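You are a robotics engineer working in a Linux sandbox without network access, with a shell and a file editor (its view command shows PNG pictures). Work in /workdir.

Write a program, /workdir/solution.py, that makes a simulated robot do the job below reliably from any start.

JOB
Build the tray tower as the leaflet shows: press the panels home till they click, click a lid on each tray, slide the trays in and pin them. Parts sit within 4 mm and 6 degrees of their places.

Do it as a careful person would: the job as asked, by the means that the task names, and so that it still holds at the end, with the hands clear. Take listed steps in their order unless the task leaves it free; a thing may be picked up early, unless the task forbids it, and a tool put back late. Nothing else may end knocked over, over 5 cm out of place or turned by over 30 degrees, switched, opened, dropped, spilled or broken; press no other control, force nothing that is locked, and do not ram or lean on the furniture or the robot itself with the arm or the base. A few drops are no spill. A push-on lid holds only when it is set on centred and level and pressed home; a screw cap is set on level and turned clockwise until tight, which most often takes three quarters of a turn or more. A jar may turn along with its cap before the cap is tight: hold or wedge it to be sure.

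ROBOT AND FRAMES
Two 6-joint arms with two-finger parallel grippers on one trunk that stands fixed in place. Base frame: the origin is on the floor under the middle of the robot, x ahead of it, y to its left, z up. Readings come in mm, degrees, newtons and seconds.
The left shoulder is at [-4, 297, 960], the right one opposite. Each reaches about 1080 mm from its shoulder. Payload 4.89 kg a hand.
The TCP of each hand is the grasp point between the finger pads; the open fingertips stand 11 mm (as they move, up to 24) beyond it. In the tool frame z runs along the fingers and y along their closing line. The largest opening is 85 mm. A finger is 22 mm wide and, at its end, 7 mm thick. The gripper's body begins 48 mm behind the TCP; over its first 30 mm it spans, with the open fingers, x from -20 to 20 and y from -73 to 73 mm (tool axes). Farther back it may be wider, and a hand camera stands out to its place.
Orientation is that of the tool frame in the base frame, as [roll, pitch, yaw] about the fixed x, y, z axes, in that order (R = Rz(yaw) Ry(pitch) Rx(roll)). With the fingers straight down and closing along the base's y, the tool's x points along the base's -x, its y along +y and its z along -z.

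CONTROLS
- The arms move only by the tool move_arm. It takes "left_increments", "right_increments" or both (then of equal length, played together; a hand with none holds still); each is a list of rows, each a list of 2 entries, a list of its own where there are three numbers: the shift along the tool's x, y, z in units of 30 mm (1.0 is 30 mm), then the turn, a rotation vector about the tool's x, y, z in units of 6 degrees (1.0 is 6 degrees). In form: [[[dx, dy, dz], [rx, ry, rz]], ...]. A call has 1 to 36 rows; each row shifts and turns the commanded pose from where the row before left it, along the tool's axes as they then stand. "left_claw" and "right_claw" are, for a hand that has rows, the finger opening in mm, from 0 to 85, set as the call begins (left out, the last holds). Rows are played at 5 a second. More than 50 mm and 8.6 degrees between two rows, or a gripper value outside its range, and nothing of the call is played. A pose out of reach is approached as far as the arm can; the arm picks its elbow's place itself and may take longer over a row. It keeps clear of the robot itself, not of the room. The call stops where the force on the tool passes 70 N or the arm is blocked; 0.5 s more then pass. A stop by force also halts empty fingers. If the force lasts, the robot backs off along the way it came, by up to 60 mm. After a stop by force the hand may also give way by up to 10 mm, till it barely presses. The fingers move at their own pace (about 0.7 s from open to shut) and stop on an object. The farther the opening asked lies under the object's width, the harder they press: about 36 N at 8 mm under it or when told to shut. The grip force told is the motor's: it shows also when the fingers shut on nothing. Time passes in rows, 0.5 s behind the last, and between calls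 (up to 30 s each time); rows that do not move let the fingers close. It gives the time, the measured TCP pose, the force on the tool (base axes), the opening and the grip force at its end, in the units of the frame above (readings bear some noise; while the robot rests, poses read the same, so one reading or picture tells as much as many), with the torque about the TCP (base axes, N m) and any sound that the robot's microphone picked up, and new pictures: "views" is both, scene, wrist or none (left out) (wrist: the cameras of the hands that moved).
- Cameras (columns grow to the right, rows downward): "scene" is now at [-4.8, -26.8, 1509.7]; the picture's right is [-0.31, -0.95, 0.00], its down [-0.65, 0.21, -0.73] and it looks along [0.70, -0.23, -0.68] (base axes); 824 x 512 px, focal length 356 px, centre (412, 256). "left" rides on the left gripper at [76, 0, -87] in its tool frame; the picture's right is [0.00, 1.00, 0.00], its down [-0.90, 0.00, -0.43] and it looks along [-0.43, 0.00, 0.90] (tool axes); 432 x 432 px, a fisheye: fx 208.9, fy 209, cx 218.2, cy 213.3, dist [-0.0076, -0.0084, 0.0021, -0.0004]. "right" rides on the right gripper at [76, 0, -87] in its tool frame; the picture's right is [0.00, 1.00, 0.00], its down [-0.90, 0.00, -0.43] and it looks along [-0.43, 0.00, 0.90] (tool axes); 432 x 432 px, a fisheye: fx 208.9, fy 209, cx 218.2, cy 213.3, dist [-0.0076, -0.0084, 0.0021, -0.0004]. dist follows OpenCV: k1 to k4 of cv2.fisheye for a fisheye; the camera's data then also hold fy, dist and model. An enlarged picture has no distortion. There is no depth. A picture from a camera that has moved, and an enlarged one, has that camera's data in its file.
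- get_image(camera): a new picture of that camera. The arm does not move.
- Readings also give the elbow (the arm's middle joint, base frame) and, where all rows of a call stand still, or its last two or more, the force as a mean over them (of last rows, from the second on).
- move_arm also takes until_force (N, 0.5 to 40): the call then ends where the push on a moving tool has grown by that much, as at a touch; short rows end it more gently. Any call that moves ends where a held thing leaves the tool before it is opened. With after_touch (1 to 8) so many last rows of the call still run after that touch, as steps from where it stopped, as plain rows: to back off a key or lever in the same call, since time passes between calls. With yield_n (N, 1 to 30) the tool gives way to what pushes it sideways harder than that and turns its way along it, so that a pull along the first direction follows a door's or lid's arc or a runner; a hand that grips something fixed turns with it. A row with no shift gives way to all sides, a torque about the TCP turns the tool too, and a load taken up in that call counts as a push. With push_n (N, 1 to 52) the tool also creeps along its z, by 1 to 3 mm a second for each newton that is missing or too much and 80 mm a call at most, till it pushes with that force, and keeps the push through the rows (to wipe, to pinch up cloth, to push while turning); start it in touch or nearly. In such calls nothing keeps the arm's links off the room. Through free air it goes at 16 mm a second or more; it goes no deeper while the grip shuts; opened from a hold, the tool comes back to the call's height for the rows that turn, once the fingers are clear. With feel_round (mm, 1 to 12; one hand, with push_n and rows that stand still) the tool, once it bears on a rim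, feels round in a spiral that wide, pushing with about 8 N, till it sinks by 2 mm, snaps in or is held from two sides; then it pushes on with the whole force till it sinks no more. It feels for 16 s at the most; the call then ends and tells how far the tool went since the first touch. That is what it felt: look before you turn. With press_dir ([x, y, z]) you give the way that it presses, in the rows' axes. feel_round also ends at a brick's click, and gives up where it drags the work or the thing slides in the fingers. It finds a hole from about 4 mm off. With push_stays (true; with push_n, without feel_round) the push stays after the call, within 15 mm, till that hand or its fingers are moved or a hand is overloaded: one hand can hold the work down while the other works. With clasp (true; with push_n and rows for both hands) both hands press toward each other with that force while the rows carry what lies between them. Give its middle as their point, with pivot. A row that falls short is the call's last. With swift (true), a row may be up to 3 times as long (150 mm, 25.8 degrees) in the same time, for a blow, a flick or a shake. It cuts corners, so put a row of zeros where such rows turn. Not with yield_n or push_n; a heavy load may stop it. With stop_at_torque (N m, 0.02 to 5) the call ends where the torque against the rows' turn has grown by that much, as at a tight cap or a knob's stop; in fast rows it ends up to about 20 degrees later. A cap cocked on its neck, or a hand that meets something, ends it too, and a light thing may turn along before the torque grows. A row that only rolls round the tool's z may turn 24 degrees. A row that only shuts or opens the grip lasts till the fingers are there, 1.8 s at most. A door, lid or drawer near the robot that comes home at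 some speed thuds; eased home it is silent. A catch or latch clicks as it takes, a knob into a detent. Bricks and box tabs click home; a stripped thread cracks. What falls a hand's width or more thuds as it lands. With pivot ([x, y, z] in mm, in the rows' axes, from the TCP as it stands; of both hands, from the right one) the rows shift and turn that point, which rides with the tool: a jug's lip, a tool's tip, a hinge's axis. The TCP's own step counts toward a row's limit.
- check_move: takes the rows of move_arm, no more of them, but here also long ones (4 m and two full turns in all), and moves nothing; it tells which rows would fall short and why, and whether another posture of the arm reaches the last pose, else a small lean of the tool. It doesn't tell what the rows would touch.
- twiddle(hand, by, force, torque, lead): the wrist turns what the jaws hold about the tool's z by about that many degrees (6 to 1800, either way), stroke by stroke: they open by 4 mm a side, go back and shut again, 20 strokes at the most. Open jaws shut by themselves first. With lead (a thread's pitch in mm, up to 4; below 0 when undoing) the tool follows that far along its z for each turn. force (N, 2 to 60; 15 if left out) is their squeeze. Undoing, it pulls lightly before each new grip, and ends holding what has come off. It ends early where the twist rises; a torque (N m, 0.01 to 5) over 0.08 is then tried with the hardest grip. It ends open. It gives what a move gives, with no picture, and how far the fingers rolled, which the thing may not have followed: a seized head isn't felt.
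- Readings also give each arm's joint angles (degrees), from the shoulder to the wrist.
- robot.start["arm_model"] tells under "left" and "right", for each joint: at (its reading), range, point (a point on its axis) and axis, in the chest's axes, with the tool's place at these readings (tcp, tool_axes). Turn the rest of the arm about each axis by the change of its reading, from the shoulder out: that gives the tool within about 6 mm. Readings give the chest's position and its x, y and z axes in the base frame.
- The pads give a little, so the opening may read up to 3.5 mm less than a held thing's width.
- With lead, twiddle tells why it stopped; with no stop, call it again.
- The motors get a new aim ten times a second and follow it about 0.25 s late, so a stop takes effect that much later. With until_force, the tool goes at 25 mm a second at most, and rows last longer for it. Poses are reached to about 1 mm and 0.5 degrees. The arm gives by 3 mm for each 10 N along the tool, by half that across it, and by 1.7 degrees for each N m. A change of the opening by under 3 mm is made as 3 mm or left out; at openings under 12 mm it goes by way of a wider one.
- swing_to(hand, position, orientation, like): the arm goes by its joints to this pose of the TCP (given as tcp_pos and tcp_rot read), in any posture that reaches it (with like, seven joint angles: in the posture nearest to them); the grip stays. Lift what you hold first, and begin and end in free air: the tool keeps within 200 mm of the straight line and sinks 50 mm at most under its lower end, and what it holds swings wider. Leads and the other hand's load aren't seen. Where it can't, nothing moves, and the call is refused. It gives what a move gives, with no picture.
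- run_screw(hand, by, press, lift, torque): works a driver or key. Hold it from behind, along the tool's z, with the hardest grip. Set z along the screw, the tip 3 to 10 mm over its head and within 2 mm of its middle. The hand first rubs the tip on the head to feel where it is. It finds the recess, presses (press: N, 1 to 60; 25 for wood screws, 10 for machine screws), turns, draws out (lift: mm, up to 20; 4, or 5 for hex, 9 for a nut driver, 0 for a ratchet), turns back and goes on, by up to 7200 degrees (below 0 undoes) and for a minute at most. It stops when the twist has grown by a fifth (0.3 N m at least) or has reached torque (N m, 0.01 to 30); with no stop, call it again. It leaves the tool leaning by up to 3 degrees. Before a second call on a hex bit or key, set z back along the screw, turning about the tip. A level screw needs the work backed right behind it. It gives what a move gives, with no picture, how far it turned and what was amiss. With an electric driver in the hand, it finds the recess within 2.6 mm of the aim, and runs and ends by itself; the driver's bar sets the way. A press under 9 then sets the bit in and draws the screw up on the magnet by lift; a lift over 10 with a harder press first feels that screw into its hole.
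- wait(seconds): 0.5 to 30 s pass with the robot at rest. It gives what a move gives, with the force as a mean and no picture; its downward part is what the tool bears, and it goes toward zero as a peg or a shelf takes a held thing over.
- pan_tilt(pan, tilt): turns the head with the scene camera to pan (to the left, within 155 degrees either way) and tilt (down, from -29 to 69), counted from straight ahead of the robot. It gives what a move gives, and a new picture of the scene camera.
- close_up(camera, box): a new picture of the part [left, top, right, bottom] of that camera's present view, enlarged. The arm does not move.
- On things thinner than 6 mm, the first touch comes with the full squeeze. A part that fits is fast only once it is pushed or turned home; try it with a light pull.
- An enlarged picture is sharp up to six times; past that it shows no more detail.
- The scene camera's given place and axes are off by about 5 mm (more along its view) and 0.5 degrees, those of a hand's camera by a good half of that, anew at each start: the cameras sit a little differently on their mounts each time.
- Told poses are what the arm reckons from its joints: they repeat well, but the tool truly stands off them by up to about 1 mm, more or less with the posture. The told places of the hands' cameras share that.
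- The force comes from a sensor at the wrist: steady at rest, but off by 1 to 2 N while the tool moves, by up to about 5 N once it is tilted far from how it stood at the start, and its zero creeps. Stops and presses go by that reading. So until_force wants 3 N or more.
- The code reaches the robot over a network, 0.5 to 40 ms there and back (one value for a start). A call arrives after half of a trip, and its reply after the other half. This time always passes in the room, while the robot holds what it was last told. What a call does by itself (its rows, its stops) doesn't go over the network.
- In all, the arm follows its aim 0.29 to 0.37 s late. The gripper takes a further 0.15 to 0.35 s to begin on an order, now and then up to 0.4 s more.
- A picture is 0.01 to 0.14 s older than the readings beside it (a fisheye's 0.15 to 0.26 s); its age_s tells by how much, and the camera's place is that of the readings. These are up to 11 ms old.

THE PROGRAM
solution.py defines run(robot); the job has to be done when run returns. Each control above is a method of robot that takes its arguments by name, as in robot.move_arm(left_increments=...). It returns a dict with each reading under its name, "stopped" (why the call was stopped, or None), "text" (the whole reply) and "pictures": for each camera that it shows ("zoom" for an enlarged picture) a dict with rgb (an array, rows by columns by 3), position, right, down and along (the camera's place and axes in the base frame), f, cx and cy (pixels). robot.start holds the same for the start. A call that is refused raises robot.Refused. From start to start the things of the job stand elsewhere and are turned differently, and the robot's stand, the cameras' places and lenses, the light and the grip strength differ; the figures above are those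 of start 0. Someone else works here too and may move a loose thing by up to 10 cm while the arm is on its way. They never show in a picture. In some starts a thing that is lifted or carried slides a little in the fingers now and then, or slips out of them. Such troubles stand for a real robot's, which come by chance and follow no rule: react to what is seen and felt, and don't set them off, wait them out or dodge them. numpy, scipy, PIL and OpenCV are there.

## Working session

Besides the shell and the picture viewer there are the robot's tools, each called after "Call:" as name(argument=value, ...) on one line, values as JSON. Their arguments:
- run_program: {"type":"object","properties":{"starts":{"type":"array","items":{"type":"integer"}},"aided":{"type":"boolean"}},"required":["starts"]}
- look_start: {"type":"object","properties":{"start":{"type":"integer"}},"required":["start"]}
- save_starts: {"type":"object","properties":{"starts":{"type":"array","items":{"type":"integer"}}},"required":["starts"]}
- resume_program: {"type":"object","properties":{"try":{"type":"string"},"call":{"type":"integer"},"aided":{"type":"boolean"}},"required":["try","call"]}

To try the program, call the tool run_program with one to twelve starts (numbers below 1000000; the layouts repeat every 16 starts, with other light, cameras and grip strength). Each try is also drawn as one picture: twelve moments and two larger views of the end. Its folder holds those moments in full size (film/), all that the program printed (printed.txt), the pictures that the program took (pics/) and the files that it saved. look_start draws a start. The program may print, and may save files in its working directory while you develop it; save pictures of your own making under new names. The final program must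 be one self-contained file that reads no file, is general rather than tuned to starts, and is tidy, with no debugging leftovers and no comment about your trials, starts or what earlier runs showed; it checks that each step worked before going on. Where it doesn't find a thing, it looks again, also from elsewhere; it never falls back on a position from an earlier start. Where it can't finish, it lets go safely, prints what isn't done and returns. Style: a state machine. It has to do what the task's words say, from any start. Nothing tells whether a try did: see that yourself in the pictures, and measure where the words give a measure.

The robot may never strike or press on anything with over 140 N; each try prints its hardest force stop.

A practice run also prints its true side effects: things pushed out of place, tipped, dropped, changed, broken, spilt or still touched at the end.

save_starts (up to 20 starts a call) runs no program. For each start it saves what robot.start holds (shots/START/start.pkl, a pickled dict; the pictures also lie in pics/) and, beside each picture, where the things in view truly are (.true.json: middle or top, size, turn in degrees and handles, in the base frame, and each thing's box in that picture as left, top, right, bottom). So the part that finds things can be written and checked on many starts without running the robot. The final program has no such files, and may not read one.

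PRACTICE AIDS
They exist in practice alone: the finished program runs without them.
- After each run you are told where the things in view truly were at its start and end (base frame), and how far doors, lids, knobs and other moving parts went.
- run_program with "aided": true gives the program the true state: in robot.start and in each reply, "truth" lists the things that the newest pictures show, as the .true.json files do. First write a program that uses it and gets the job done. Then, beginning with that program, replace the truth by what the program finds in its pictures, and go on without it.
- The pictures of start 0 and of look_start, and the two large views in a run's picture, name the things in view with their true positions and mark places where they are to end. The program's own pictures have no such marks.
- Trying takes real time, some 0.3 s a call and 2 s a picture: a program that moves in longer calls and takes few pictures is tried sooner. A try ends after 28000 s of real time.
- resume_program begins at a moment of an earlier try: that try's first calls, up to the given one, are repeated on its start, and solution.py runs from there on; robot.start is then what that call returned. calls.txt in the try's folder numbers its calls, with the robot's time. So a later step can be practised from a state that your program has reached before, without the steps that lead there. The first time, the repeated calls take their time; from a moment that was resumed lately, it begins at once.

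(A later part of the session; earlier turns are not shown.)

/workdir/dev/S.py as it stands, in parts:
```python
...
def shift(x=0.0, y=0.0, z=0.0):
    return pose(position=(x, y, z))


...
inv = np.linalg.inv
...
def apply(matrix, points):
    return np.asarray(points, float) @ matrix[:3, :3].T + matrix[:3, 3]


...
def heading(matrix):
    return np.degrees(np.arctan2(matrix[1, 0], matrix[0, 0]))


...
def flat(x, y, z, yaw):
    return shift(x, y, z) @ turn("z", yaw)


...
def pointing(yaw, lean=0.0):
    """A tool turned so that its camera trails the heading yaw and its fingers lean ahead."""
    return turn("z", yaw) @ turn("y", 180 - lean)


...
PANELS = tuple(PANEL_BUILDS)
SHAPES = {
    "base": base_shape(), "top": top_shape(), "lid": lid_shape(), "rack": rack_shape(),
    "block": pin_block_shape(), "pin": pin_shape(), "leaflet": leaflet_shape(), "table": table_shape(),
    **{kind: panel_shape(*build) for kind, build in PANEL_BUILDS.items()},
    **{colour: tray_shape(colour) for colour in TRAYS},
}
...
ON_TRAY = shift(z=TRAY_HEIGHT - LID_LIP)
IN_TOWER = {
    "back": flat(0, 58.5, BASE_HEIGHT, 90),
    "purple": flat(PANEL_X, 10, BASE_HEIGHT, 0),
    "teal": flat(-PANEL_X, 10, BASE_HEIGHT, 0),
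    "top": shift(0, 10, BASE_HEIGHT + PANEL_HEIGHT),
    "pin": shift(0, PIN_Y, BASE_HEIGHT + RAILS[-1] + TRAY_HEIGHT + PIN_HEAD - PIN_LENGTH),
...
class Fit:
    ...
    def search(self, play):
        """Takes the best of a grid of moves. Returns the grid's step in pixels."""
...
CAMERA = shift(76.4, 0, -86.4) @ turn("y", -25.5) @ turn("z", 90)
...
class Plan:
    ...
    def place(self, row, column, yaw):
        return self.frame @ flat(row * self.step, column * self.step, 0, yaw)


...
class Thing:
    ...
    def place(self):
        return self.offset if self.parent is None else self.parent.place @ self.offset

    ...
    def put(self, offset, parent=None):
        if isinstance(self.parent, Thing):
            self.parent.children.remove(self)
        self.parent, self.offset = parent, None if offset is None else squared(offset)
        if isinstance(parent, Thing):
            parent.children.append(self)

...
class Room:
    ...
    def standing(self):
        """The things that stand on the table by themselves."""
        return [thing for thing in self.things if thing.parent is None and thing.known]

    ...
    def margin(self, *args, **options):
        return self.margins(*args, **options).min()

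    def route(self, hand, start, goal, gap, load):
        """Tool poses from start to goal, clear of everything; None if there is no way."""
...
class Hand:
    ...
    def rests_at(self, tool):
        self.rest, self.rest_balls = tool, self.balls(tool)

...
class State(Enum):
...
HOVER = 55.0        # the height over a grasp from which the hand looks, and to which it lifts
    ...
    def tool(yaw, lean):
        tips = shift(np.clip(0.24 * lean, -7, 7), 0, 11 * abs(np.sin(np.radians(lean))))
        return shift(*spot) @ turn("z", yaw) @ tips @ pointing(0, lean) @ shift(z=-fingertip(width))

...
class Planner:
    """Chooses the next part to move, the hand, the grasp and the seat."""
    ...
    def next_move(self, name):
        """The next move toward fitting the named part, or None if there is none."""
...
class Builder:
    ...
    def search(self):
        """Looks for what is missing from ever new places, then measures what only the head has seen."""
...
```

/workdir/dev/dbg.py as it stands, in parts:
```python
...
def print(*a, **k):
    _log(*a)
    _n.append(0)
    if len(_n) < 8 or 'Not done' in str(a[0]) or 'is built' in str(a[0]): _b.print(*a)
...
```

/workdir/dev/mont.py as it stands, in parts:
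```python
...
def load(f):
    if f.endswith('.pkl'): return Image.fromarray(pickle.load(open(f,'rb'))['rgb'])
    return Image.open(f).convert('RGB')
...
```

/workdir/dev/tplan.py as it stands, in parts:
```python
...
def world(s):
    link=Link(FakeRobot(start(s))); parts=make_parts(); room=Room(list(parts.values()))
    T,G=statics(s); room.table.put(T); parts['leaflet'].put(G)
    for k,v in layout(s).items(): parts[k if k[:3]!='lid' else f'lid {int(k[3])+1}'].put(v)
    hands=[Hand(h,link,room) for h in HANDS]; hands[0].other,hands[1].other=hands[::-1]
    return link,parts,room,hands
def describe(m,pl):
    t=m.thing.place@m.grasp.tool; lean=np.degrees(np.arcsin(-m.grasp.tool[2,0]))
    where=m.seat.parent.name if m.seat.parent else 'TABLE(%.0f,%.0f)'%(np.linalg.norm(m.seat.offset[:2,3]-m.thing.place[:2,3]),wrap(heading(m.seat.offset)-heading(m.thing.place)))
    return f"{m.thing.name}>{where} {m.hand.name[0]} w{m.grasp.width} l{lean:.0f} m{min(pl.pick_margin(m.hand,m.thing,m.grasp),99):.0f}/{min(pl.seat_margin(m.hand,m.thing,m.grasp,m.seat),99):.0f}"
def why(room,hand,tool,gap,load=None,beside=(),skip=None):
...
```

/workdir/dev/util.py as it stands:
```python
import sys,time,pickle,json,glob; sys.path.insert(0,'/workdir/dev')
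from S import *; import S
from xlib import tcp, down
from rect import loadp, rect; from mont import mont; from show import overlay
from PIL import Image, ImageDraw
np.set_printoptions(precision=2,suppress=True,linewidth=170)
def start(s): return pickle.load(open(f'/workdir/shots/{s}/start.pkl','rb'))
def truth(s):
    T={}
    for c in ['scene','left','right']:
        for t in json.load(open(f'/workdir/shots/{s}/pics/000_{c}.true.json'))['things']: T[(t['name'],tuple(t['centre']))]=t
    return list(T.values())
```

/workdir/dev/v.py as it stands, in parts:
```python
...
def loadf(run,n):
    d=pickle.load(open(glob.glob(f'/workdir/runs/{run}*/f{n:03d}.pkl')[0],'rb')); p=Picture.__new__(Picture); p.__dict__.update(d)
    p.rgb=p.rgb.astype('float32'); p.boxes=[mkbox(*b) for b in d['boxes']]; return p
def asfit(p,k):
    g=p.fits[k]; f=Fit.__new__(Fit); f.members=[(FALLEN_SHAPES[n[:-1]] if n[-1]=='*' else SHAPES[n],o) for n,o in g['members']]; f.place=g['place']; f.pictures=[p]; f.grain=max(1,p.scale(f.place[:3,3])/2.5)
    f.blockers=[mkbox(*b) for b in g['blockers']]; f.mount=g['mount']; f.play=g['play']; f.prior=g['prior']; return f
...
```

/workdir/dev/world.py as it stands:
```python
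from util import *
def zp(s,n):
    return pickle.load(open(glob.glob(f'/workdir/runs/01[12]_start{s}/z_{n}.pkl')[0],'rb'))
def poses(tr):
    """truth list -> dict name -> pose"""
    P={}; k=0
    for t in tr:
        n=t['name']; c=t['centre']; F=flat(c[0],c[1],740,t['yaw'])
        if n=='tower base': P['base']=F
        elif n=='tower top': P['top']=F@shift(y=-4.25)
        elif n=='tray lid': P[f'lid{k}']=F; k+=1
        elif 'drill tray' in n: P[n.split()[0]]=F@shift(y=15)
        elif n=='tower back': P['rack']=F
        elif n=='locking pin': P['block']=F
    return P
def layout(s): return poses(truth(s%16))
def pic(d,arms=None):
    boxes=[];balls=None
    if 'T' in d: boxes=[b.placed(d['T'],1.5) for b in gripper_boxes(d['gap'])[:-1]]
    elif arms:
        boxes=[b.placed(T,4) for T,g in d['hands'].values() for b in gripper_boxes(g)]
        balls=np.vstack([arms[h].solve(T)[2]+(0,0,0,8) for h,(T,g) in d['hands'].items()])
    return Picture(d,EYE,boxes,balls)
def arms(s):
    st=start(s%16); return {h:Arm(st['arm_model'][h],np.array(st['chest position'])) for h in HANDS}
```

```bash
cd /workdir/dev; cat > t47.py <<'E'
from tplan import *
link,parts,room,hands=world(15); T=room.table.place
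for h,out,off,z in ((hands[0],380,55 if heading(T)>20 else 30,1200),(hands[1],380,8,1200)):
    P=flat(h.foot[0],h.foot[1],z,heading(T)+off)@shift(x=out); y=apply(inv(T),P[:3,3])[1]; P=T@shift(y=max(0,230-y))@inv(T)@P
    h.rests_at(shift(*P[:3,3])@pointing(heading(T))); h.aim=h.rest
for n in (*PANELS,'top','green','yellow'): parts[n].put(IN_TOWER[n],parts['base']); parts[n].fitted=True
for n in range(1,5): print(n,parts[f'lid {n}'].place[:3,3])
pl=Planner(room,parts,hands); pl.favourite=hands[0]; hands[0].calibrated=True
lids=sorted([t for t in room.standing() if t.kind=='lid'],key=lambda t:np.linalg.norm(t.place[:2,3]-(873,413)))[1:]
for l,c in zip(lids,('green','yellow','red')): l.put(ON_TRAY,parts[c])
print(apply(inv(T),parts['red'].place[:3,3]),heading(inv(T)@parts['red'].place))
m=pl.next_move('red'); print(describe(m,pl)); h=m.hand
goal=shift(z=HOVER)@m.thing.place@m.grasp.tool
for gap in (40,46,60,85):
    print(gap,room.margin(h,[goal],gap),why(room,h,goal,gap),room.route(h,h.aim,goal,gap,None) is not None)
import glob
for n in (57,58,59):
    d=pickle.load(open(f'/workdir/runs/019_start47/f{n:03d}.pkl','rb')); tool=d['told']@inv(CAMERA)
    print(n,tool[:3,3],room.margin(h,[tool],46),room.route(h,tool,goal,46,None) is not None)
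E
python3 t47.py
```

```text
1 [873. 413. 740.]
2 [774. 451. 740.]
3 [940. 271. 740.]
4 [599. 422. 740.]
[70.5  66.75 -0.24] 96.93836254280517
red>base l w26 l35 m7/20
40 7.3251133430756 bare7 True
46 6.549169946813549 bare7 True
60 4.837284532880403 bare5 True
85 -7.278090721718627 bare-7 False
57 [807.41 134.58 838.28] 18.59818339019955 True
58 [764.58 150.88 982.86] 30.0 True
59 [763.66 150.55 983.05] 30.0 True
```

```bash
cd /workdir; grep -v "^   \(down\|cal \|find\|locate\)" runs/019_start51/log.txt | cut -c1-230 | head -230
```

```text
   -- SURVEY 0.00 
   table 1.47 0.97 
   table 1.51 0.98 
   -- SEARCH 9.00 
   calibrated right [-2.14 -0.43  2.02 -0.16 -0.08 -0.    0.63  2.48 -0.88 -0.05] 2.44 
   holder pin 1.00 64 #6.0
   -- PLAN 46.90 
   move back base right (0, 6, 24, 0.0, False, (0, 0, 10)) 30.00 30.00 
   -- PICK 46.90 
   holder back 0.83 140 #8.0
   holder purple 0.94 193 #8.1
   holder teal 0.66 8 #8.2
   grip 6.10 [-0.1 -0.2  0.2] 
   lift 6.10 [-0.1  0.1 -1.1] 
   -- CARRY 65.30 
   load back firm [-0.96  0.6   1.43 -0.09  0.28 -0.05] 0.72 0.72 0.86 173 TRUE-prior [ 0.3  0.1 -1. ] -fit [ 0.9 -0.6 -2.5] tilt 0 0.10 #9.0
   load back firm [-0.18 -0.35  0.15 -0.01  0.08 -0.01] 0.53 0.53 0.79 173 TRUE-prior [ 0.7 -1.3 -3. ] -fit [ 0.7 -1.  -3.1] tilt 0 0.20 #10.0
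   -- PRESS 72.30 
   press [-0.49 -0.38  6.52] [ 0.4 -0.4  0.6] 6.10 
   press [-0.44  0.12  2.32] [ 0.3 -0.8  0.1] 6.10 
   press [-0.46 -0.08 -0.58] [ 0.1 -0.8  0.9] 6.10 
     * move_arm None ['heard: snap']
   home [-0.35 -0.5  -1.68] [ 0.  -0.7  4.7] 
   -- RELEASE 85.10 
   -- CHECK 89.40 
   -- PLAN 89.40 
   move purple base right (0, 6, 24, 0.0, False, (0, 0, 10)) 30.00 30.00 
   -- PICK 89.40 
   holder purple 0.88 154 #12.0
   holder teal 0.91 146 #12.1
   grip 6.10 [-0.2  0.   0. ] 
   lift 6.10 [-0.1  0.2 -1.3] 
   -- CARRY 106.40 
   load purple slid [-0.53 -0.12  6.79  0.06  0.12  0.01] 0.59 0.94 0.86 217 TRUE-prior [-0.4 -0.4  6.4] -fit [-0.  -0.2 -0.4] tilt 0 0.20 #13.0
   load purple firm [-0.24 -0.1   0.16 -0.    0.05  0.01] 0.94 0.94 0.86 218 TRUE-prior [-0.2  0.3 -1.1] -fit [ 0.   0.4 -1.3] tilt 0 0.30 #14.0
   -- PRESS 113.50 
   press [0.63 0.14 6.08] [0.1 0.3 0.2] 6.10 
   press [ 0.43 -0.18  1.58] [-0.1  0.1  0.5] 6.10 
   press [0.44 0.17 1.08] [0.2 0.2 3.7] 6.10 
   press [0.58 0.55 0.68] [-1.5  0.2 11.4] 6.10 
     * move_arm None ['heard: snap']
   home [ 0.46  0.23 -0.02] [-3.3  0.3 15.6] 
   -- RELEASE 126.90 
   -- CHECK 131.50 
   -- PLAN 131.50 
   move teal base right (0, 6, 24, 0.0, False, (0, 0, 10)) 30.00 30.00 
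   -- PICK 131.50 
   holder teal 0.98 141 #16.0
   grip 6.10 [-0.2  0.1  0.1] 
   lift 6.10 [-0.1  0.1 -1. ] 
   -- CARRY 147.60 
   load teal firm [-0.41 -0.15  0.31  0.   -0.05 -0.05] 0.88 0.88 0.94 218 TRUE-prior [-0.   0.2 -0.5] -fit [ 0.4  0.4 -0.8] tilt 0 0.10 #17.0
   load teal firm [ 0.14  0.11 -0.09  0.01 -0.04  0.02] 0.99 0.99 0.98 218 TRUE-prior [-0.1  0.6 -0.8] -fit [-0.2  0.5 -0.7] tilt 0 0.10 #18.0
   -- PRESS 154.40 
   press [ 0.09 -0.05  6.62] [ 0.3 -0.1 -0.3] 6.10 
   press [0.1  0.05 1.82] [-0.1  0.1 -0.7] 6.10 
   press [0.23 0.34 0.73] [-0.4 -0.2  3.9] 6.10 
   press [0.39 0.74 0.53] [-0.2 -0.3  9.7] 6.10 
     * move_arm None ['heard: snap']
   home [ 0.21  0.38 -0.47] [-3.7 -1.5 14.4] 
   -- RELEASE 163.80 
   -- CHECK 168.30 
   -- PLAN 168.30 
   move top base right (0, 14, 31, 0.0, False, (0, 0, 10)) 30.00 24.00 
   -- PICK 168.30 
   grip 14.10 [ 0.1 -0.1  0.5] 
   lift 14.10 [-0.1  0.5 -0.4] 
   -- CARRY 186.20 
     * move_arm stopped in row 7 (right hand): the held thing left the tool; the commanded pose is now the measured one ['heard: thud']
carry: the right hand was stopped on its way: stopped in row 7 (right hand): the held thing left the tool; the commanded pose is now the measured one
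   -- RECOVER 188.20 
   -- SEARCH 189.60 
   -- PLAN 193.20 
   move top base right (0, 14, 31, 0.0, False, (0, 0, 10)) 30.00 24.00 
   -- PICK 193.20 
   grip 14.10 [-0.3  0.3  0.3] 
   lift 14.10 [ 0.  -0.1 -0.9] 
   -- CARRY 206.10 
     * move_arm stopped in row 6 (right hand): the held thing left the tool; the commanded pose is now the measured one ['heard: thud']
carry: the right hand was stopped on its way: stopped in row 6 (right hand): the held thing left the tool; the commanded pose is now the measured one
   -- RECOVER 207.70 
   -- SEARCH 210.20 
   holder pin 1.00 67 #23.0
   -- PLAN 211.70 
   move top base right (0, 14, 31, 0.0, False, (0, 0, 10)) 30.00 24.00 
   -- PICK 211.70 
   grip 14.10 [0.1 0.  0. ] 
   lift 14.10 [ 0.3  0.1 -0.9] 
   -- CARRY 222.90 
   load top firm [ 0.14  0.11 -0.26 -0.   -0.07 -0.14] 0.92 0.92 0.90 164 TRUE-prior [-0.3  0.  -1. ] -fit [-0.4 -0.1 -0.7] tilt 0 0.10 #25.0
   load top firm [-0.11 -0.02 -0.12 -0.06 -0.09  0.05] 0.94 0.94 0.94 164 TRUE-prior [-0.7  0.4  0.3] -fit [-0.6  0.5  0.4] tilt 0 0.10 #26.0
   -- PRESS 230.30 
   press [ 0.25 -0.12  2.44] [-0.1  0.1 -0.6] 14.10 
   press [-0.04 -0.39  1.34] [-0.3  0.2  3.2] 14.10 
   press [-0.11 -0.02  1.24] [-1.4 -0.4 10.4] 14.10 
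   press [0.2  0.04 1.14] [-1.6  1.3 14. ] 14.10 
   press [0.06 0.06 1.04] [-4.  -0.4 20.5] 14.10 
     * move_arm None ['heard: snap']
   home [0.15 0.02 0.14] [-6.1  0.3 24.6] 
   -- RELEASE 244.80 
   -- CHECK 249.60 
   -- PLAN 249.60 
   move lid 2 green right (0, 12, 29, 0.0, False, (0, 0, 10)) 28.01 20.00 
   -- PICK 249.60 
   grip 0.00 [0.1 0.2 0.2] 
pick: the lid 2 is not held as it should be
   -- RECOVER 265.90 
   -- SEARCH 272.20 
   -- PLAN 278.70 
   move lid 2 green right (0, 12, 29, 0.0, False, (0, 0, 10)) 30.00 20.00 
   -- PICK 278.70 
   grip 12.20 [0.1 0.2 0.3] 
   lift 12.20 [ 0.4  0.  -0.3] 
   -- CARRY 294.40 
   load lid 2 firm [ 0.01  0.35 -0.77 -0.01 -0.22 -0.13] 0.98 0.98 0.99 74 TRUE-prior [ 0.7  0.3 -2. ] -fit [ 0.8 -0.  -1.2] tilt 0 0.20 #31.0
   load lid 2 firm [ 0.04  0.17 -0.08 -0.05  0.07 -0.08] 0.98 0.98 0.99 74 TRUE-prior [ 0.9 -0.6 -0.8] -fit [ 0.8 -0.8 -0.7] tilt 0 0.10 #32.0
   -- PRESS 305.10 
   press [ 0.39 -0.1   3.17] [-0.2  0.8  9. ] 12.20 
   press [0.6  0.04 1.86] [ 0.9  0.3 12.7] 12.20 
   press [0.65 0.09 1.66] [-1.4  1.  19.8] 12.20 
   press [0.65 0.15 1.66] [-3.5  2.5 27.6] 12.20 
   press [0.71 0.2  1.56] [-4.9  2.5 34.1] 12.20 
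   press [0.71 0.35 1.56] [-6.4  3.2 41.2] 12.20 
   press [0.71 0.41 1.56] [-7.8  3.5 48.1] 12.20 
   press [0.88 0.55 1.46] [-9.   4.4 52.7] 12.20 
   press [0.88 0.6  1.36] [-10.3   4.7  59. ] 12.20 
press: the lid 2 does not click home
   -- RECOVER 323.30 
   -- PLAN 325.90 
   -- CARRY 325.90 
   load lid 2 slid [-0.07 -0.18 -0.56 -0.04 -1.72  0.02] 0.91 1.00 1.00 74 TRUE-prior [ 1.1 -0.4 -1.5] -fit [ 1.8 -0.2 -1. ] tilt 2 1.80 #33.0
   load lid 2 firm [ 0.55 -0.06 -0.19  0.   -0.55 -0.01] 0.98 0.98 0.99 74 TRUE-prior [ 1.4 -0.2 -1. ] -fit [ 1.1 -0.1 -0.8] tilt 0 0.50 #34.0
   -- PRESS 329.70 
   press [-0.02  0.83  3.23] [-0.2  0.3  2.8] 12.20 
   press [-0.01  0.88  2.93] [ 0.   1.1 10. ] 12.20 
   press [0.05 0.82 2.73] [-0.9  1.  14.3] 12.20 
   press [-0.05  0.77  2.63] [-1.9  1.6 21.5] 12.20 
   press [-0.09  0.88  2.43] [-4.   2.3 28.3] 12.20 
   press [0.01 0.93 2.43] [-5.3  2.8 35.3] 12.20 
   press [0.01 0.93 2.43] [-2.8  4.8 41.6] 12.20 
   press [0.01 0.98 2.43] [-4.2  5.4 48.1] 12.20 
   press [0.11 1.03 2.33] [-6.1  6.8 56.7] 12.20 
press: the lid 2 does not click home
   -- RECOVER 354.30 
   -- PLAN 356.90 
   -- CARRY 356.90 
   load lid 2 slid [ 0.81  0.17  0.52 -0.06 -1.38  0.03] 0.89 0.94 0.96 74 TRUE-prior [ 0.7 -0.7 -0. ] -fit [ 0.5 -0.9 -0.5] tilt 1 1.40 #35.0
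   load lid 2 slid [-0.04  0.04 -0.22 -0.01 -0.02 -0.05] 0.85 0.89 0.93 74 TRUE-prior [ 1.  -0.6 -0.9] -fit [ 1.1 -0.7 -0.7] tilt 0 0.30 #36.0
   -- PRESS 360.80 
   press [0.15 1.03 2.84] [-0.1  0.4  0.3] 12.20 
   press [0.56 1.11 1.84] [0.  0.9 4.7] 12.20 
   press [0.64 1.67 1.54] [-0.3  0.9 12. ] 12.20 
     * move_arm None ['heard: snap']
   home [0.1  0.95 0.74] [-3.4  2.1 16.6] 
   -- RELEASE 376.60 
   -- CHECK 381.00 
   -- PLAN 381.00 
   move green base right (25, 26, 40, 3.5, False, (0, 0, 10)) 17.10 10.58 
   -- PICK 381.00 
   grip 25.90 [0.5 1.6 1.3] 
   lift 25.90 [0.5 1.4 0.1] 
   -- CARRY 397.20 
   load green firm [-0.38  0.09 -0.17 -0.03 -0.25  0.01] 0.94 0.94 0.96 49 TRUE-prior [-0.6 -0.2 -0.2] -fit [-0.  -0.3  0.2] tilt 0 0.20 #40.0
   load green firm [ 0.56 -0.19 -0.05 -0.05  0.04  0.07] 0.74 0.74 0.82 49 TRUE-prior [ 0.7 -0.2 -0.3] -fit [ 0.1  0.  -0.2] tilt 0 0.20 #41.0
   -- SLIDE 407.80 
   slide [ -0.41 -80.46   6.84] [-1.64  0.67 -0.1 ] None 
   slide [  0.25 -63.13   2.75] [-1.55  0.56  0.3 ] None 
   midway base [-0.25  0.84 -0.51 -0.   -0.01 -0.03] 0.77 93 24.68 0.17 87 #42.0
   slide [0.23 1.14 0.87] [-1.47 -0.65 -0.2 ] None 
   -- RELEASE 419.60 
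   -- CHECK 423.70 
   tray green [-0.06  0.75  0.03 -0.   -0.02  0.18] 1.00 0.81 97 [0.48 0.21 0.48] #43.1
   -- PLAN 426.00 
   move lid 3 yellow right (0, 12, 29, 0.0, False, (0, 0, 10)) 18.73 20.00 
   -- PICK 426.00 
   grip 12.20 [-0.1  0.3  2.1] 
   lift 12.20 [ 0.6  0.3 -0.9] 
   -- CARRY 442.00 
   load lid 3 firm [ 0.51  0.41 -1.02  0.04 -0.06 -0.06] 0.80 0.80 0.87 75 TRUE-prior [ 0.3 -0.8 -1.8] -fit [-0.2 -1.2 -0.8] tilt 0 0.30 #45.0
   load lid 3 firm [ 0.22 -0.05 -0.09  0.02  0.11 -0.05] 0.77 0.77 0.86 76 TRUE-prior [ 0.3 -0.4 -1.4] -fit [ 0.1 -0.3 -1.3] tilt 0 0.30 #46.0
   -- PRESS 447.90 
   press [-0.4  -0.26  3.25] [0.2 0.1 0.2] 12.20 
   press [ 0.09 -0.3   1.74] [0.  0.1 4.2] 12.20 
   press [ 0.36 -0.2   1.65] [-0.6 -0.2 12.8] 12.20 
   press [ 0.49 -0.08  1.54] [-1.5 -0.2 17.6] 12.20 
     * move_arm None ['heard: snap']
   home [-0.07 -0.06  0.54] [-6.6  1.1 26.1] 
   -- RELEASE 460.00 
   -- CHECK 464.50 
   -- PLAN 464.50 
   move yellow base right (15, 26, 40, 2.5, False, (0, 0, 10)) 20.13 16.00 
   -- PICK 464.50 
   grip 25.90 [0.6 1.1 1.2] 
     * move_arm stopped in row 8 (right hand): the held thing left the tool; the commanded pose is now the measured one []
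pick: the yellow does not come up
   -- RECOVER 479.00 
   -- SEARCH 483.10 
   holder pin 1.00 69 #49.0
   -- PLAN 486.90 
   move yellow base right (20, 26, 40, 3.0, False, (0, 0, 10)) 22.22 20.00 
   -- PICK 486.90 
   grip 25.90 [0.7 1.2 1.5] 
   lift 25.90 [1. 1. 0.] 
   -- CARRY 500.10 
   load yellow firm [-1.34  0.    1.09 -0.05  1.64  0.04] 1.00 1.00 1.00 47 TRUE-prior [0.5 0.2 1.8] -fit [ 0.7  0.2 -0.4] tilt 2 1.80 #52.0
   load yellow firm [ 0.17  0.12 -0.02 -0.01 -0.02  0.  ] 0.73 0.73 0.77 47 TRUE-prior [ 0.2  0.4 -0.7] -fit [ 0.1  0.3 -0.7] tilt 0 0.20 #53.0
   -- SLIDE 511.30 
   slide [ -0.52 -79.27   6.23] [-1.58  0.26  0.1 ] None 
   slide [ -0.12 -64.43   3.14] [-1.54  0.66 -0.2 ] None 
   midway base [-0.06  0.9  -0.68  0.02  0.    0.1 ] 0.86 162 20.92 0.76 117 #54.0
   slide [0.52 2.36 0.17] [-0.83 -1.22  0.5 ] None 
   -- RELEASE 522.40 
   -- CHECK 526.50 
   tray yellow [ 0.18  0.87  0.02  0.01 -0.01  0.2 ] 1.00 0.82 97 [0.44 0.2  0.46] #55.1
   -- PLAN 528.50 
   move lid 1 red right (20, 36, 53, 4.0, False, (0, 0, 10)) 30.00 14.99 
   -- PICK 528.50 
   grip 35.80 [ 0.3 -0.2 -0.2] 
   lift 35.80 [-0.2  0.1 -1.3] 
   -- CARRY 545.80 
   load lid 1 firm [-0.42 -0.08 -0.21  0.12 -0.12 -0.12] 0.87 0.87 0.83 88 TRUE-prior [-0.5  0.7 -1.2] -fit [-0.1  0.9 -1. ] tilt 0 0.20 #57.0
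   load lid 1 firm [ 0.22  0.1   0.12  0.   -0.03  0.02] 0.96 0.96 0.97 89 TRUE-prior [ 0.   0.8 -1.1] -fit [-0.2  0.7 -1.3] tilt 0 0.20 #58.0
   -- PRESS 550.30 
   press [-0.07 -0.62  2.8 ] [ 0.   0.3 -0.7] 35.80 
   press [ 0.29 -0.24  1.7 ] [-0.8  0.6  3.8] 35.80 
   press [0.43 0.04 1.71] [-1.7  1.   9.4] 35.80 
   press [0.66 0.3  1.61] [-3.6  1.1 15.5] 35.80 
   press [0.85 0.37 1.51] [-5.   2.1 20.7] 35.80 
   press [0.72 0.49 1.02] [-4.   1.6 23.4] 35.80 
     * move_arm None ['heard: snap']
```

```bash
cd /workdir; sed -n '/PLAN 249.60/,/PLAN 381/p' runs/019_start51/log.txt | grep -v "^   press" | cut -c1-200; cat dev/v.py
```

```text
   -- PLAN 249.60 
   move lid 2 green right (0, 12, 29, 0.0, False, (0, 0, 10)) 28.01 20.00 
   -- PICK 249.60 
   locate lid 2 [ 0.15 -0.31 -0.76 -0.12] 1.00 1.00 84 [0.07 0.11 0.18] #28.0
   grip 0.00 [0.1 0.2 0.2] 
pick: the lid 2 is not held as it should be
   -- RECOVER 265.90 
   -- SEARCH 272.20 
   locate rack [ 0.95  0.48  1.03 -0.17] 1.00 1.00 70 [1.41 0.62 0.29] #29.0
   locate green [-1.15  1.15  1.21  0.92] 0.88 0.89 128 [0.23 0.93 0.31] #29.1
   locate yellow [-4.6  -0.05 -0.21 -0.94] 0.97 0.97 68 [0.87 0.59 0.68] #29.2
   locate red [-0.34  0.01 -0.53  0.19] 0.99 0.99 127 [0.59 0.61 0.36] #29.3
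   locate blue [ 2.93  0.09 -0.8  -1.63] 0.69 0.72 125 [0.9 0.8 0.6] #29.4
   locate leaflet [-0.72 -0.35  0.37  0.11] 1.00 1.00 88 [0.48 0.53 0.15] #29.5
   locate base [ 0.22 -0.11 -0.09  0.  ] 1.00 0.96 218 [0.24 0.16 0.17] #29.6
   locate lid 1 [-0.31  1.09 -0.01  0.39] 1.00 1.00 108 [0.55 0.26 0.55] #29.7
   locate lid 2 [ 0.21 -4.09  0.84 -0.48] 0.18 0.25 102 [1.57 0.54 2.95] #29.8
   locate lid 3 [-0.27  0.3  -0.26  0.09] 1.00 0.96 102 [0.36 0.33 0.49] #29.9
   locate lid 4 [-0.6  -0.71 -0.21  0.34] 1.00 0.95 102 [0.34 0.33 0.51] #29.10
   locate table [ 1.1  -2.21 -0.29  0.11] 0.96 0.96 70 [1.98 1.21 0.18] #29.11
   find lid 2 (array([ 774.9 , -573.95]), np.float64(110.82972726909667)) 
   -- PLAN 278.70 
   move lid 2 green right (0, 12, 29, 0.0, False, (0, 0, 10)) 30.00 20.00 
   -- PICK 278.70 
   locate lid 2 [ 0.17 -0.79 -1.75 -0.06] 1.00 0.99 84 [0.07 0.11 0.17] #30.0
   grip 12.20 [0.1 0.2 0.3] 
   lift 12.20 [ 0.4  0.  -0.3] 
   -- CARRY 294.40 
   load lid 2 firm [ 0.01  0.35 -0.77 -0.01 -0.22 -0.13] 0.98 0.98 0.99 74 TRUE-prior [ 0.7  0.3 -2. ] -fit [ 0.8 -0.  -1.2] tilt 0 0.20 #31.0
   locate green [-0.74 -2.78  0.53  0.67] 1.00 1.00 21 [0.3  0.19 0.39] #31.1
   load lid 2 firm [ 0.04  0.17 -0.08 -0.05  0.07 -0.08] 0.98 0.98 0.99 74 TRUE-prior [ 0.9 -0.6 -0.8] -fit [ 0.8 -0.8 -0.7] tilt 0 0.10 #32.0
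   locate green [-1.63  2.56 -0.35  0.01] 1.00 0.93 27 [1.68 0.13 0.41] #32.1
   -- PRESS 305.10 
   down [ 0.32 -0.03  3.56] [ 0.5 -0.2  1.6] 
   down [ 0.39 -0.1   3.17] [0.  0.5 9.1] 
press: the lid 2 does not click home
   -- RECOVER 323.30 
   -- PLAN 325.90 
   -- CARRY 325.90 
   load lid 2 slid [-0.07 -0.18 -0.56 -0.04 -1.72  0.02] 0.91 1.00 1.00 74 TRUE-prior [ 1.1 -0.4 -1.5] -fit [ 1.8 -0.2 -1. ] tilt 2 1.80 #33.0
   locate green [ 0.23  0.31 -0.1   0.08] 1.00 1.00 23 [0.28 0.16 0.38] #33.1
   load lid 2 firm [ 0.55 -0.06 -0.19  0.   -0.55 -0.01] 0.98 0.98 0.99 74 TRUE-prior [ 1.4 -0.2 -1. ] -fit [ 1.1 -0.1 -0.8] tilt 0 0.50 #34.0
   locate green [-0.25  2.32 -0.11 -0.05] 1.00 0.91 29 [0.92 0.12 0.41] #34.1
   -- PRESS 329.70 
   down [-0.24 -0.59  4.03] [-0.9  0.5  4.2] 
   down [-0.02  0.83  3.23] [-0.2  0.3  2.7] 
press: the lid 2 does not click home
   -- RECOVER 354.30 
   -- PLAN 356.90 
   -- CARRY 356.90 
   load lid 2 slid [ 0.81  0.17  0.52 -0.06 -1.38  0.03] 0.89 0.94 0.96 74 TRUE-prior [ 0.7 -0.7 -0. ] -fit [ 0.5 -0.9 -0.5] tilt 1 1.40 #35.0
   locate green [ 0.14  1.23  0.04 -0.85] 1.00 1.00 21 [0.31 0.16 0.39] #35.1
   load lid 2 slid [-0.04  0.04 -0.22 -0.01 -0.02 -0.05] 0.85 0.89 0.93 74 TRUE-prior [ 1.  -0.6 -0.9] -fit [ 1.1 -0.7 -0.7] tilt 0 0.30 #36.0
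   locate green [ 0.34  1.73 -0.28 -0.03] 1.00 0.87 31 [0.69 0.13 0.45] #36.1
   -- PRESS 360.80 
   down [ 0.39 -1.08  3.54] [ 0.7 -0.5  2.6] 
   down [0.15 1.03 2.84] [-0.2 -0.1 -0.1] 
     * move_arm None ['heard: snap']
   home [0.1  0.95 0.74] [-3.4  2.1 16.6] 
   -- RELEASE 376.60 
   -- CHECK 381.00 
   locate green [ 0.31  0.61  0.49 -0.1 ] 0.81 0.87 101 [0.06 0.08 0.08] #37.0
   -- PLAN 381.00 
"""v.py RUN n n n : overlays of the fits saved by dbg.py"""
from util import *
def mkbox(f,h): return Box(*[(-x,x) for x in h],f)
def loadf(run,n):
    d=pickle.load(open(glob.glob(f'/workdir/runs/{run}*/f{n:03d}.pkl')[0],'rb')); p=Picture.__new__(Picture); p.__dict__.update(d)
    p.rgb=p.rgb.astype('float32'); p.boxes=[mkbox(*b) for b in d['boxes']]; return p
def asfit(p,k):
    g=p.fits[k]; f=Fit.__new__(Fit); f.members=[(FALLEN_SHAPES[n[:-1]] if n[-1]=='*' else SHAPES[n],o) for n,o in g['members']]; f.place=g['place']; f.pictures=[p]; f.grain=max(1,p.scale(f.place[:3,3])/2.5)
    f.blockers=[mkbox(*b) for b in g['blockers']]; f.mount=g['mount']; f.play=g['play']; f.prior=g['prior']; return f
def refit(p,k,play=None,prior=None,**o):
    f=asfit(p,k); P=f.prior if prior is None else prior
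    return Fit(f.members,P,p,f.play if play is None else play,f.blockers,frame=P@f.mount,**o)
def draw(fits,zoom=1.5,gamma=.7,label=''):
    pic=fits[0].pictures[0]; im=(255*(pic.rgb/255)**gamma).astype('uint8'); im=cv2.resize(im,None,fx=zoom,fy=zoom,interpolation=cv2.INTER_CUBIC)
    for f in fits:
        for t in f.traces(round(2*f.grain)):
            o,c=t.offsets(); o=o/f.grain
            for p,a,b,ol in zip(t.pixels,o,c,t.silhouette):
                col=((0,255,0) if ol else (0,200,255)) if abs(a)<1.2 and b>.5 else (255,0,0); q=(p+.5)*zoom-.5
                cv2.circle(im,(int(q[0]*16),int(q[1]*16)),18,col,-1,cv2.LINE_AA,4)
    cv2.putText(im,label,(4,16),0,.55,(255,255,0),1); return Image.fromarray(im)
import os; RE=os.environ.get("RE")
if __name__=="__main__":
    ims=[]; run=sys.argv[1]
    for a in sys.argv[2:]:
        if '_' in a: run=a; continue
        p=loadf(run,int(a)); ims.append(draw([(refit if RE else asfit)(p,k) for k in range(len(p.fits))],1.25,label=run+' '+a))
    mont(ims,'/workdir/m0.png',3 if len(ims)!=4 else 2)
```

```bash
cd /workdir/dev; python3 v.py 019_start51 31 32 33 34 36 37; python3 - <<'E'
from v import *
for n in (31,32,33,34,35,36,37):
    p=loadf('019_start51',n); g=p.fits[-1]; t=[x for x in g['truth'] if x['name'].startswith('green')]
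    f=asfit(p,len(p.fits)-1); w=SHAPES['green'].wire; c=(w.min(0)+w.max(0))/2
    print(n,t and (t[0]['centre'],t[0].get('turn')), 'fit',apply(f.place,c),heading(f.place),'prior',apply(f.prior,c),heading(f.prior))
print(t)
E
```

```text
31 ([613.0, -580.0, 747.0], None) fit [ 609.35 -580.49  746.75] -85.53714369462661 prior [ 612.16 -580.87  747.  ] -86.20414364912345
32 ([613.0, -580.0, 747.0], None) fit [ 611.78 -578.67  746.4 ] -85.5299845916737 prior [ 609.35 -580.49  747.  ] -85.53714369462661
33 ([613.0, -580.0, 747.0], None) fit [ 609.68 -580.72  746.65] -85.45480786598549 prior [ 609.35 -580.49  747.  ] -85.53714369462661
34 ([613.0, -580.0, 747.0], None) fit [ 611.97 -580.27  746.54] -85.5034450788143 prior [ 609.68 -580.72  747.  ] -85.45480786598549
35 ([614.0, -580.0, 747.0], None) fit [ 610.89 -580.55  746.69] -86.30797369215082 prior [ 609.68 -580.72  747.  ] -85.45480786598549
36 ([614.0, -580.0, 747.0], None) fit [ 612.64 -580.76  746.41] -86.33599233725883 prior [ 610.89 -580.55  747.  ] -86.30797369215087
37 ([613.0, -580.0, 747.0], None) fit [ 611.52 -580.79  747.19] -86.41202778758328 prior [ 610.89 -580.55  747.  ] -86.30797369215087
[{'name': 'green drill tray', 'centre': [613.0, -580.0, 747.0], 'size': [54.0, 118.0, 14.0], 'yaw': -86.0, 'tilt': 0, 'foot_top_z': [740.0, 754.0]}]
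```

View /workdir/m0.png

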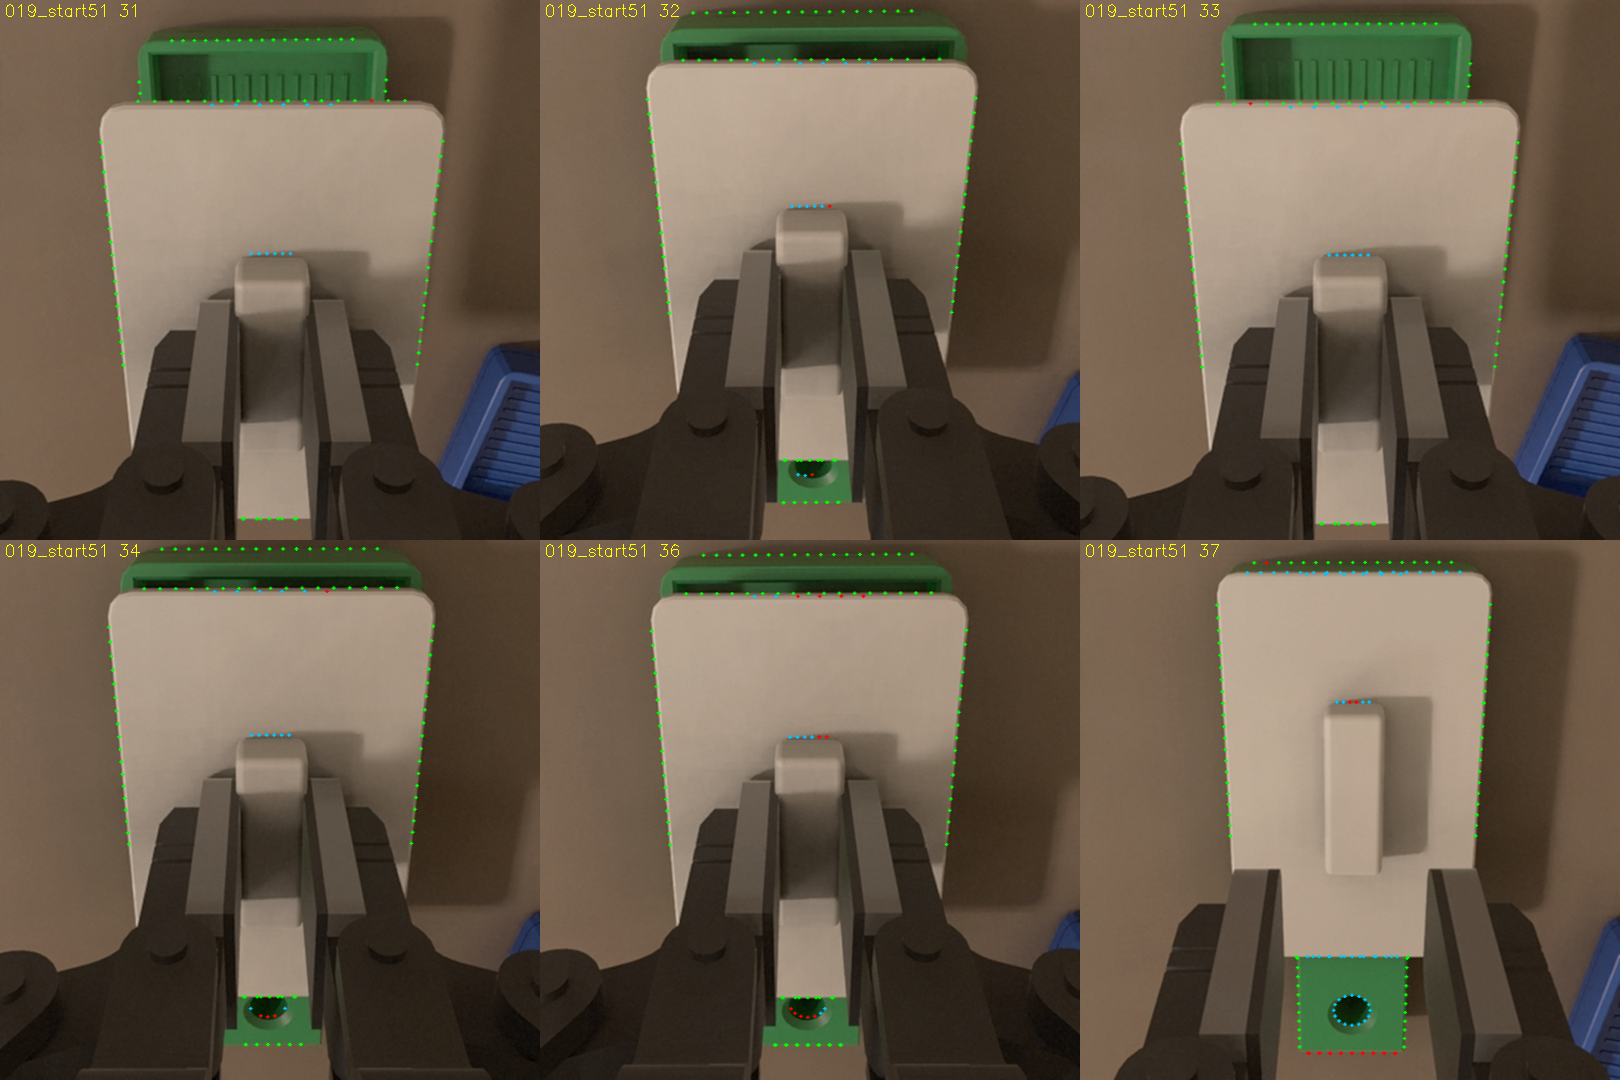

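```bash
cd /workdir; python3 - <<'E'
import re,glob,numpy as np
rows=[]
for f in sorted(glob.glob('runs/01[679]*/log.txt')):
    L=open(f).read().split('-- PLAN')
    for seg in L:
        m=re.search(r'move (lid \d) (green|yellow|red|blue) \w+ \((-?\d+), (\d+)',seg)
        if not m: continue
        loc=re.findall(r'locate %s \[([^\]]*)\] (\S+) (\S+) (\d+)'%m[2],seg)
        v=[(np.array(l[0].split(),float)[[0,1,3]],l[3]) for l in loc]
        downs=len(re.findall('down',seg)); bad=re.findall(r'^(?:press|carry|pick|check):.*',seg,re.M)
        if len(v)>=3 and (np.abs(v[-1][0]).max()>1.2 or bad or downs>3): print(f[5:16],m[1],m[2],m[3],m[4],v,downs,bad)
        rows.append(1)
print(len(rows))
E
grep -h "^[a-z]*: " runs/01[679]*/log.txt | sed 's/[0-9]//g' | sort | uniq -c | sort -rn
```

```text
016_start32 lid 1 green 10 36 [(array([ 1.77,  0.04, -0.61]), '74'), (array([ 1.41, -1.26,  0.17]), '70'), (array([-1.55,  1.01, -0.16]), '127')] 1 []
016_start37 lid 3 yellow 0 12 [(array([-1.01, -3.91,  0.09]), '19'), (array([-1.79, -6.57,  0.78]), '14'), (array([ 0.33, -5.02,  0.22]), '85')] 11 []
016_start38 lid 3 red 30 36 [(array([ 0.23,  0.29, -0.  ]), '126'), (array([ 2.03, -1.37,  0.11]), '72'), (array([-1.37,  0.33, -0.03]), '127')] 1 []
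017_start42 lid 3 blue 30 36 [(array([ 0.26, -0.55,  0.35]), '126'), (array([ 2.79, -2.2 , -0.15]), '70'), (array([ 0.93,  2.47, -0.1 ]), '127')] 11 []
017_start43 lid 1 green 10 12 [(array([-0.93, -0.08,  0.84]), '55'), (array([-0.15,  0.21,  0.03]), '43'), (array([-2.23,  0.07, -0.12]), '114')] 1 []
017_start46 lid 4 red 30 36 [(array([-1.24,  0.47,  0.37]), '95'), (array([ 1.91, -1.27,  0.12]), '71'), (array([-1.51,  0.51, -0.08]), '127')] 1 []
019_start35 lid 1 green 0 12 [(array([0.39, 0.25, 0.91]), '51'), (array([-0.11, -0.05,  0.05]), '45'), (array([ 1.46, -0.35,  0.18]), '108')] 1 []
93
     40 search: cannot find: back
     13 press: the top does not click home
     11 pick: the left hand finds no clear way
      6 press: the teal does not click home
      6 carry: the right hand was stopped on its way: stopped in row  (right hand): the held thing left the tool; the commanded pose is now the measured one
      5 slide: the red tray catches in the tower
      5 press: the top slides in the fingers as it is pressed
      5 pick: the red does not come up
      4 press: the lid  does not click home
      4 pick: the rack is not where it was
      3 slide: the yellow tray catches in the tower
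      3 pick: the lid  is not where it was
      3 pick: the fingers meet something on their way down to the green
      3 check: the lid  is not where it was
      3 carry: the purple does not sit in the fingers as it should
      3 carry: the left hand was stopped on its way: stopped in row  (left hand): the held thing left the tool; the commanded pose is now the measured one
      2 slide: the blue tray catches in the tower
      2 search: the right camera's views of the base do not agree
      2 press: the purple slides in the fingers as it is pressed
      2 pick: the yellow does not come up
      2 pick: the teal does not come up
      2 check: the base is not where it was
      1 survey: the table is not in view
      1 search: cannot find: yellow, back
      1 search: cannot find: top, back
      1 plan: no hand gets at the green part
      1 pick: the top is not where it was
      1 pick: the lid  is not held as it should be
      1 pick: the blue does not come up
      1 pick: the back is not where it was
      1 pick: the back does not come up
      1 check: the green tray stands out of the tower
      1 carry: the blue does not sit in the fingers as it should
```

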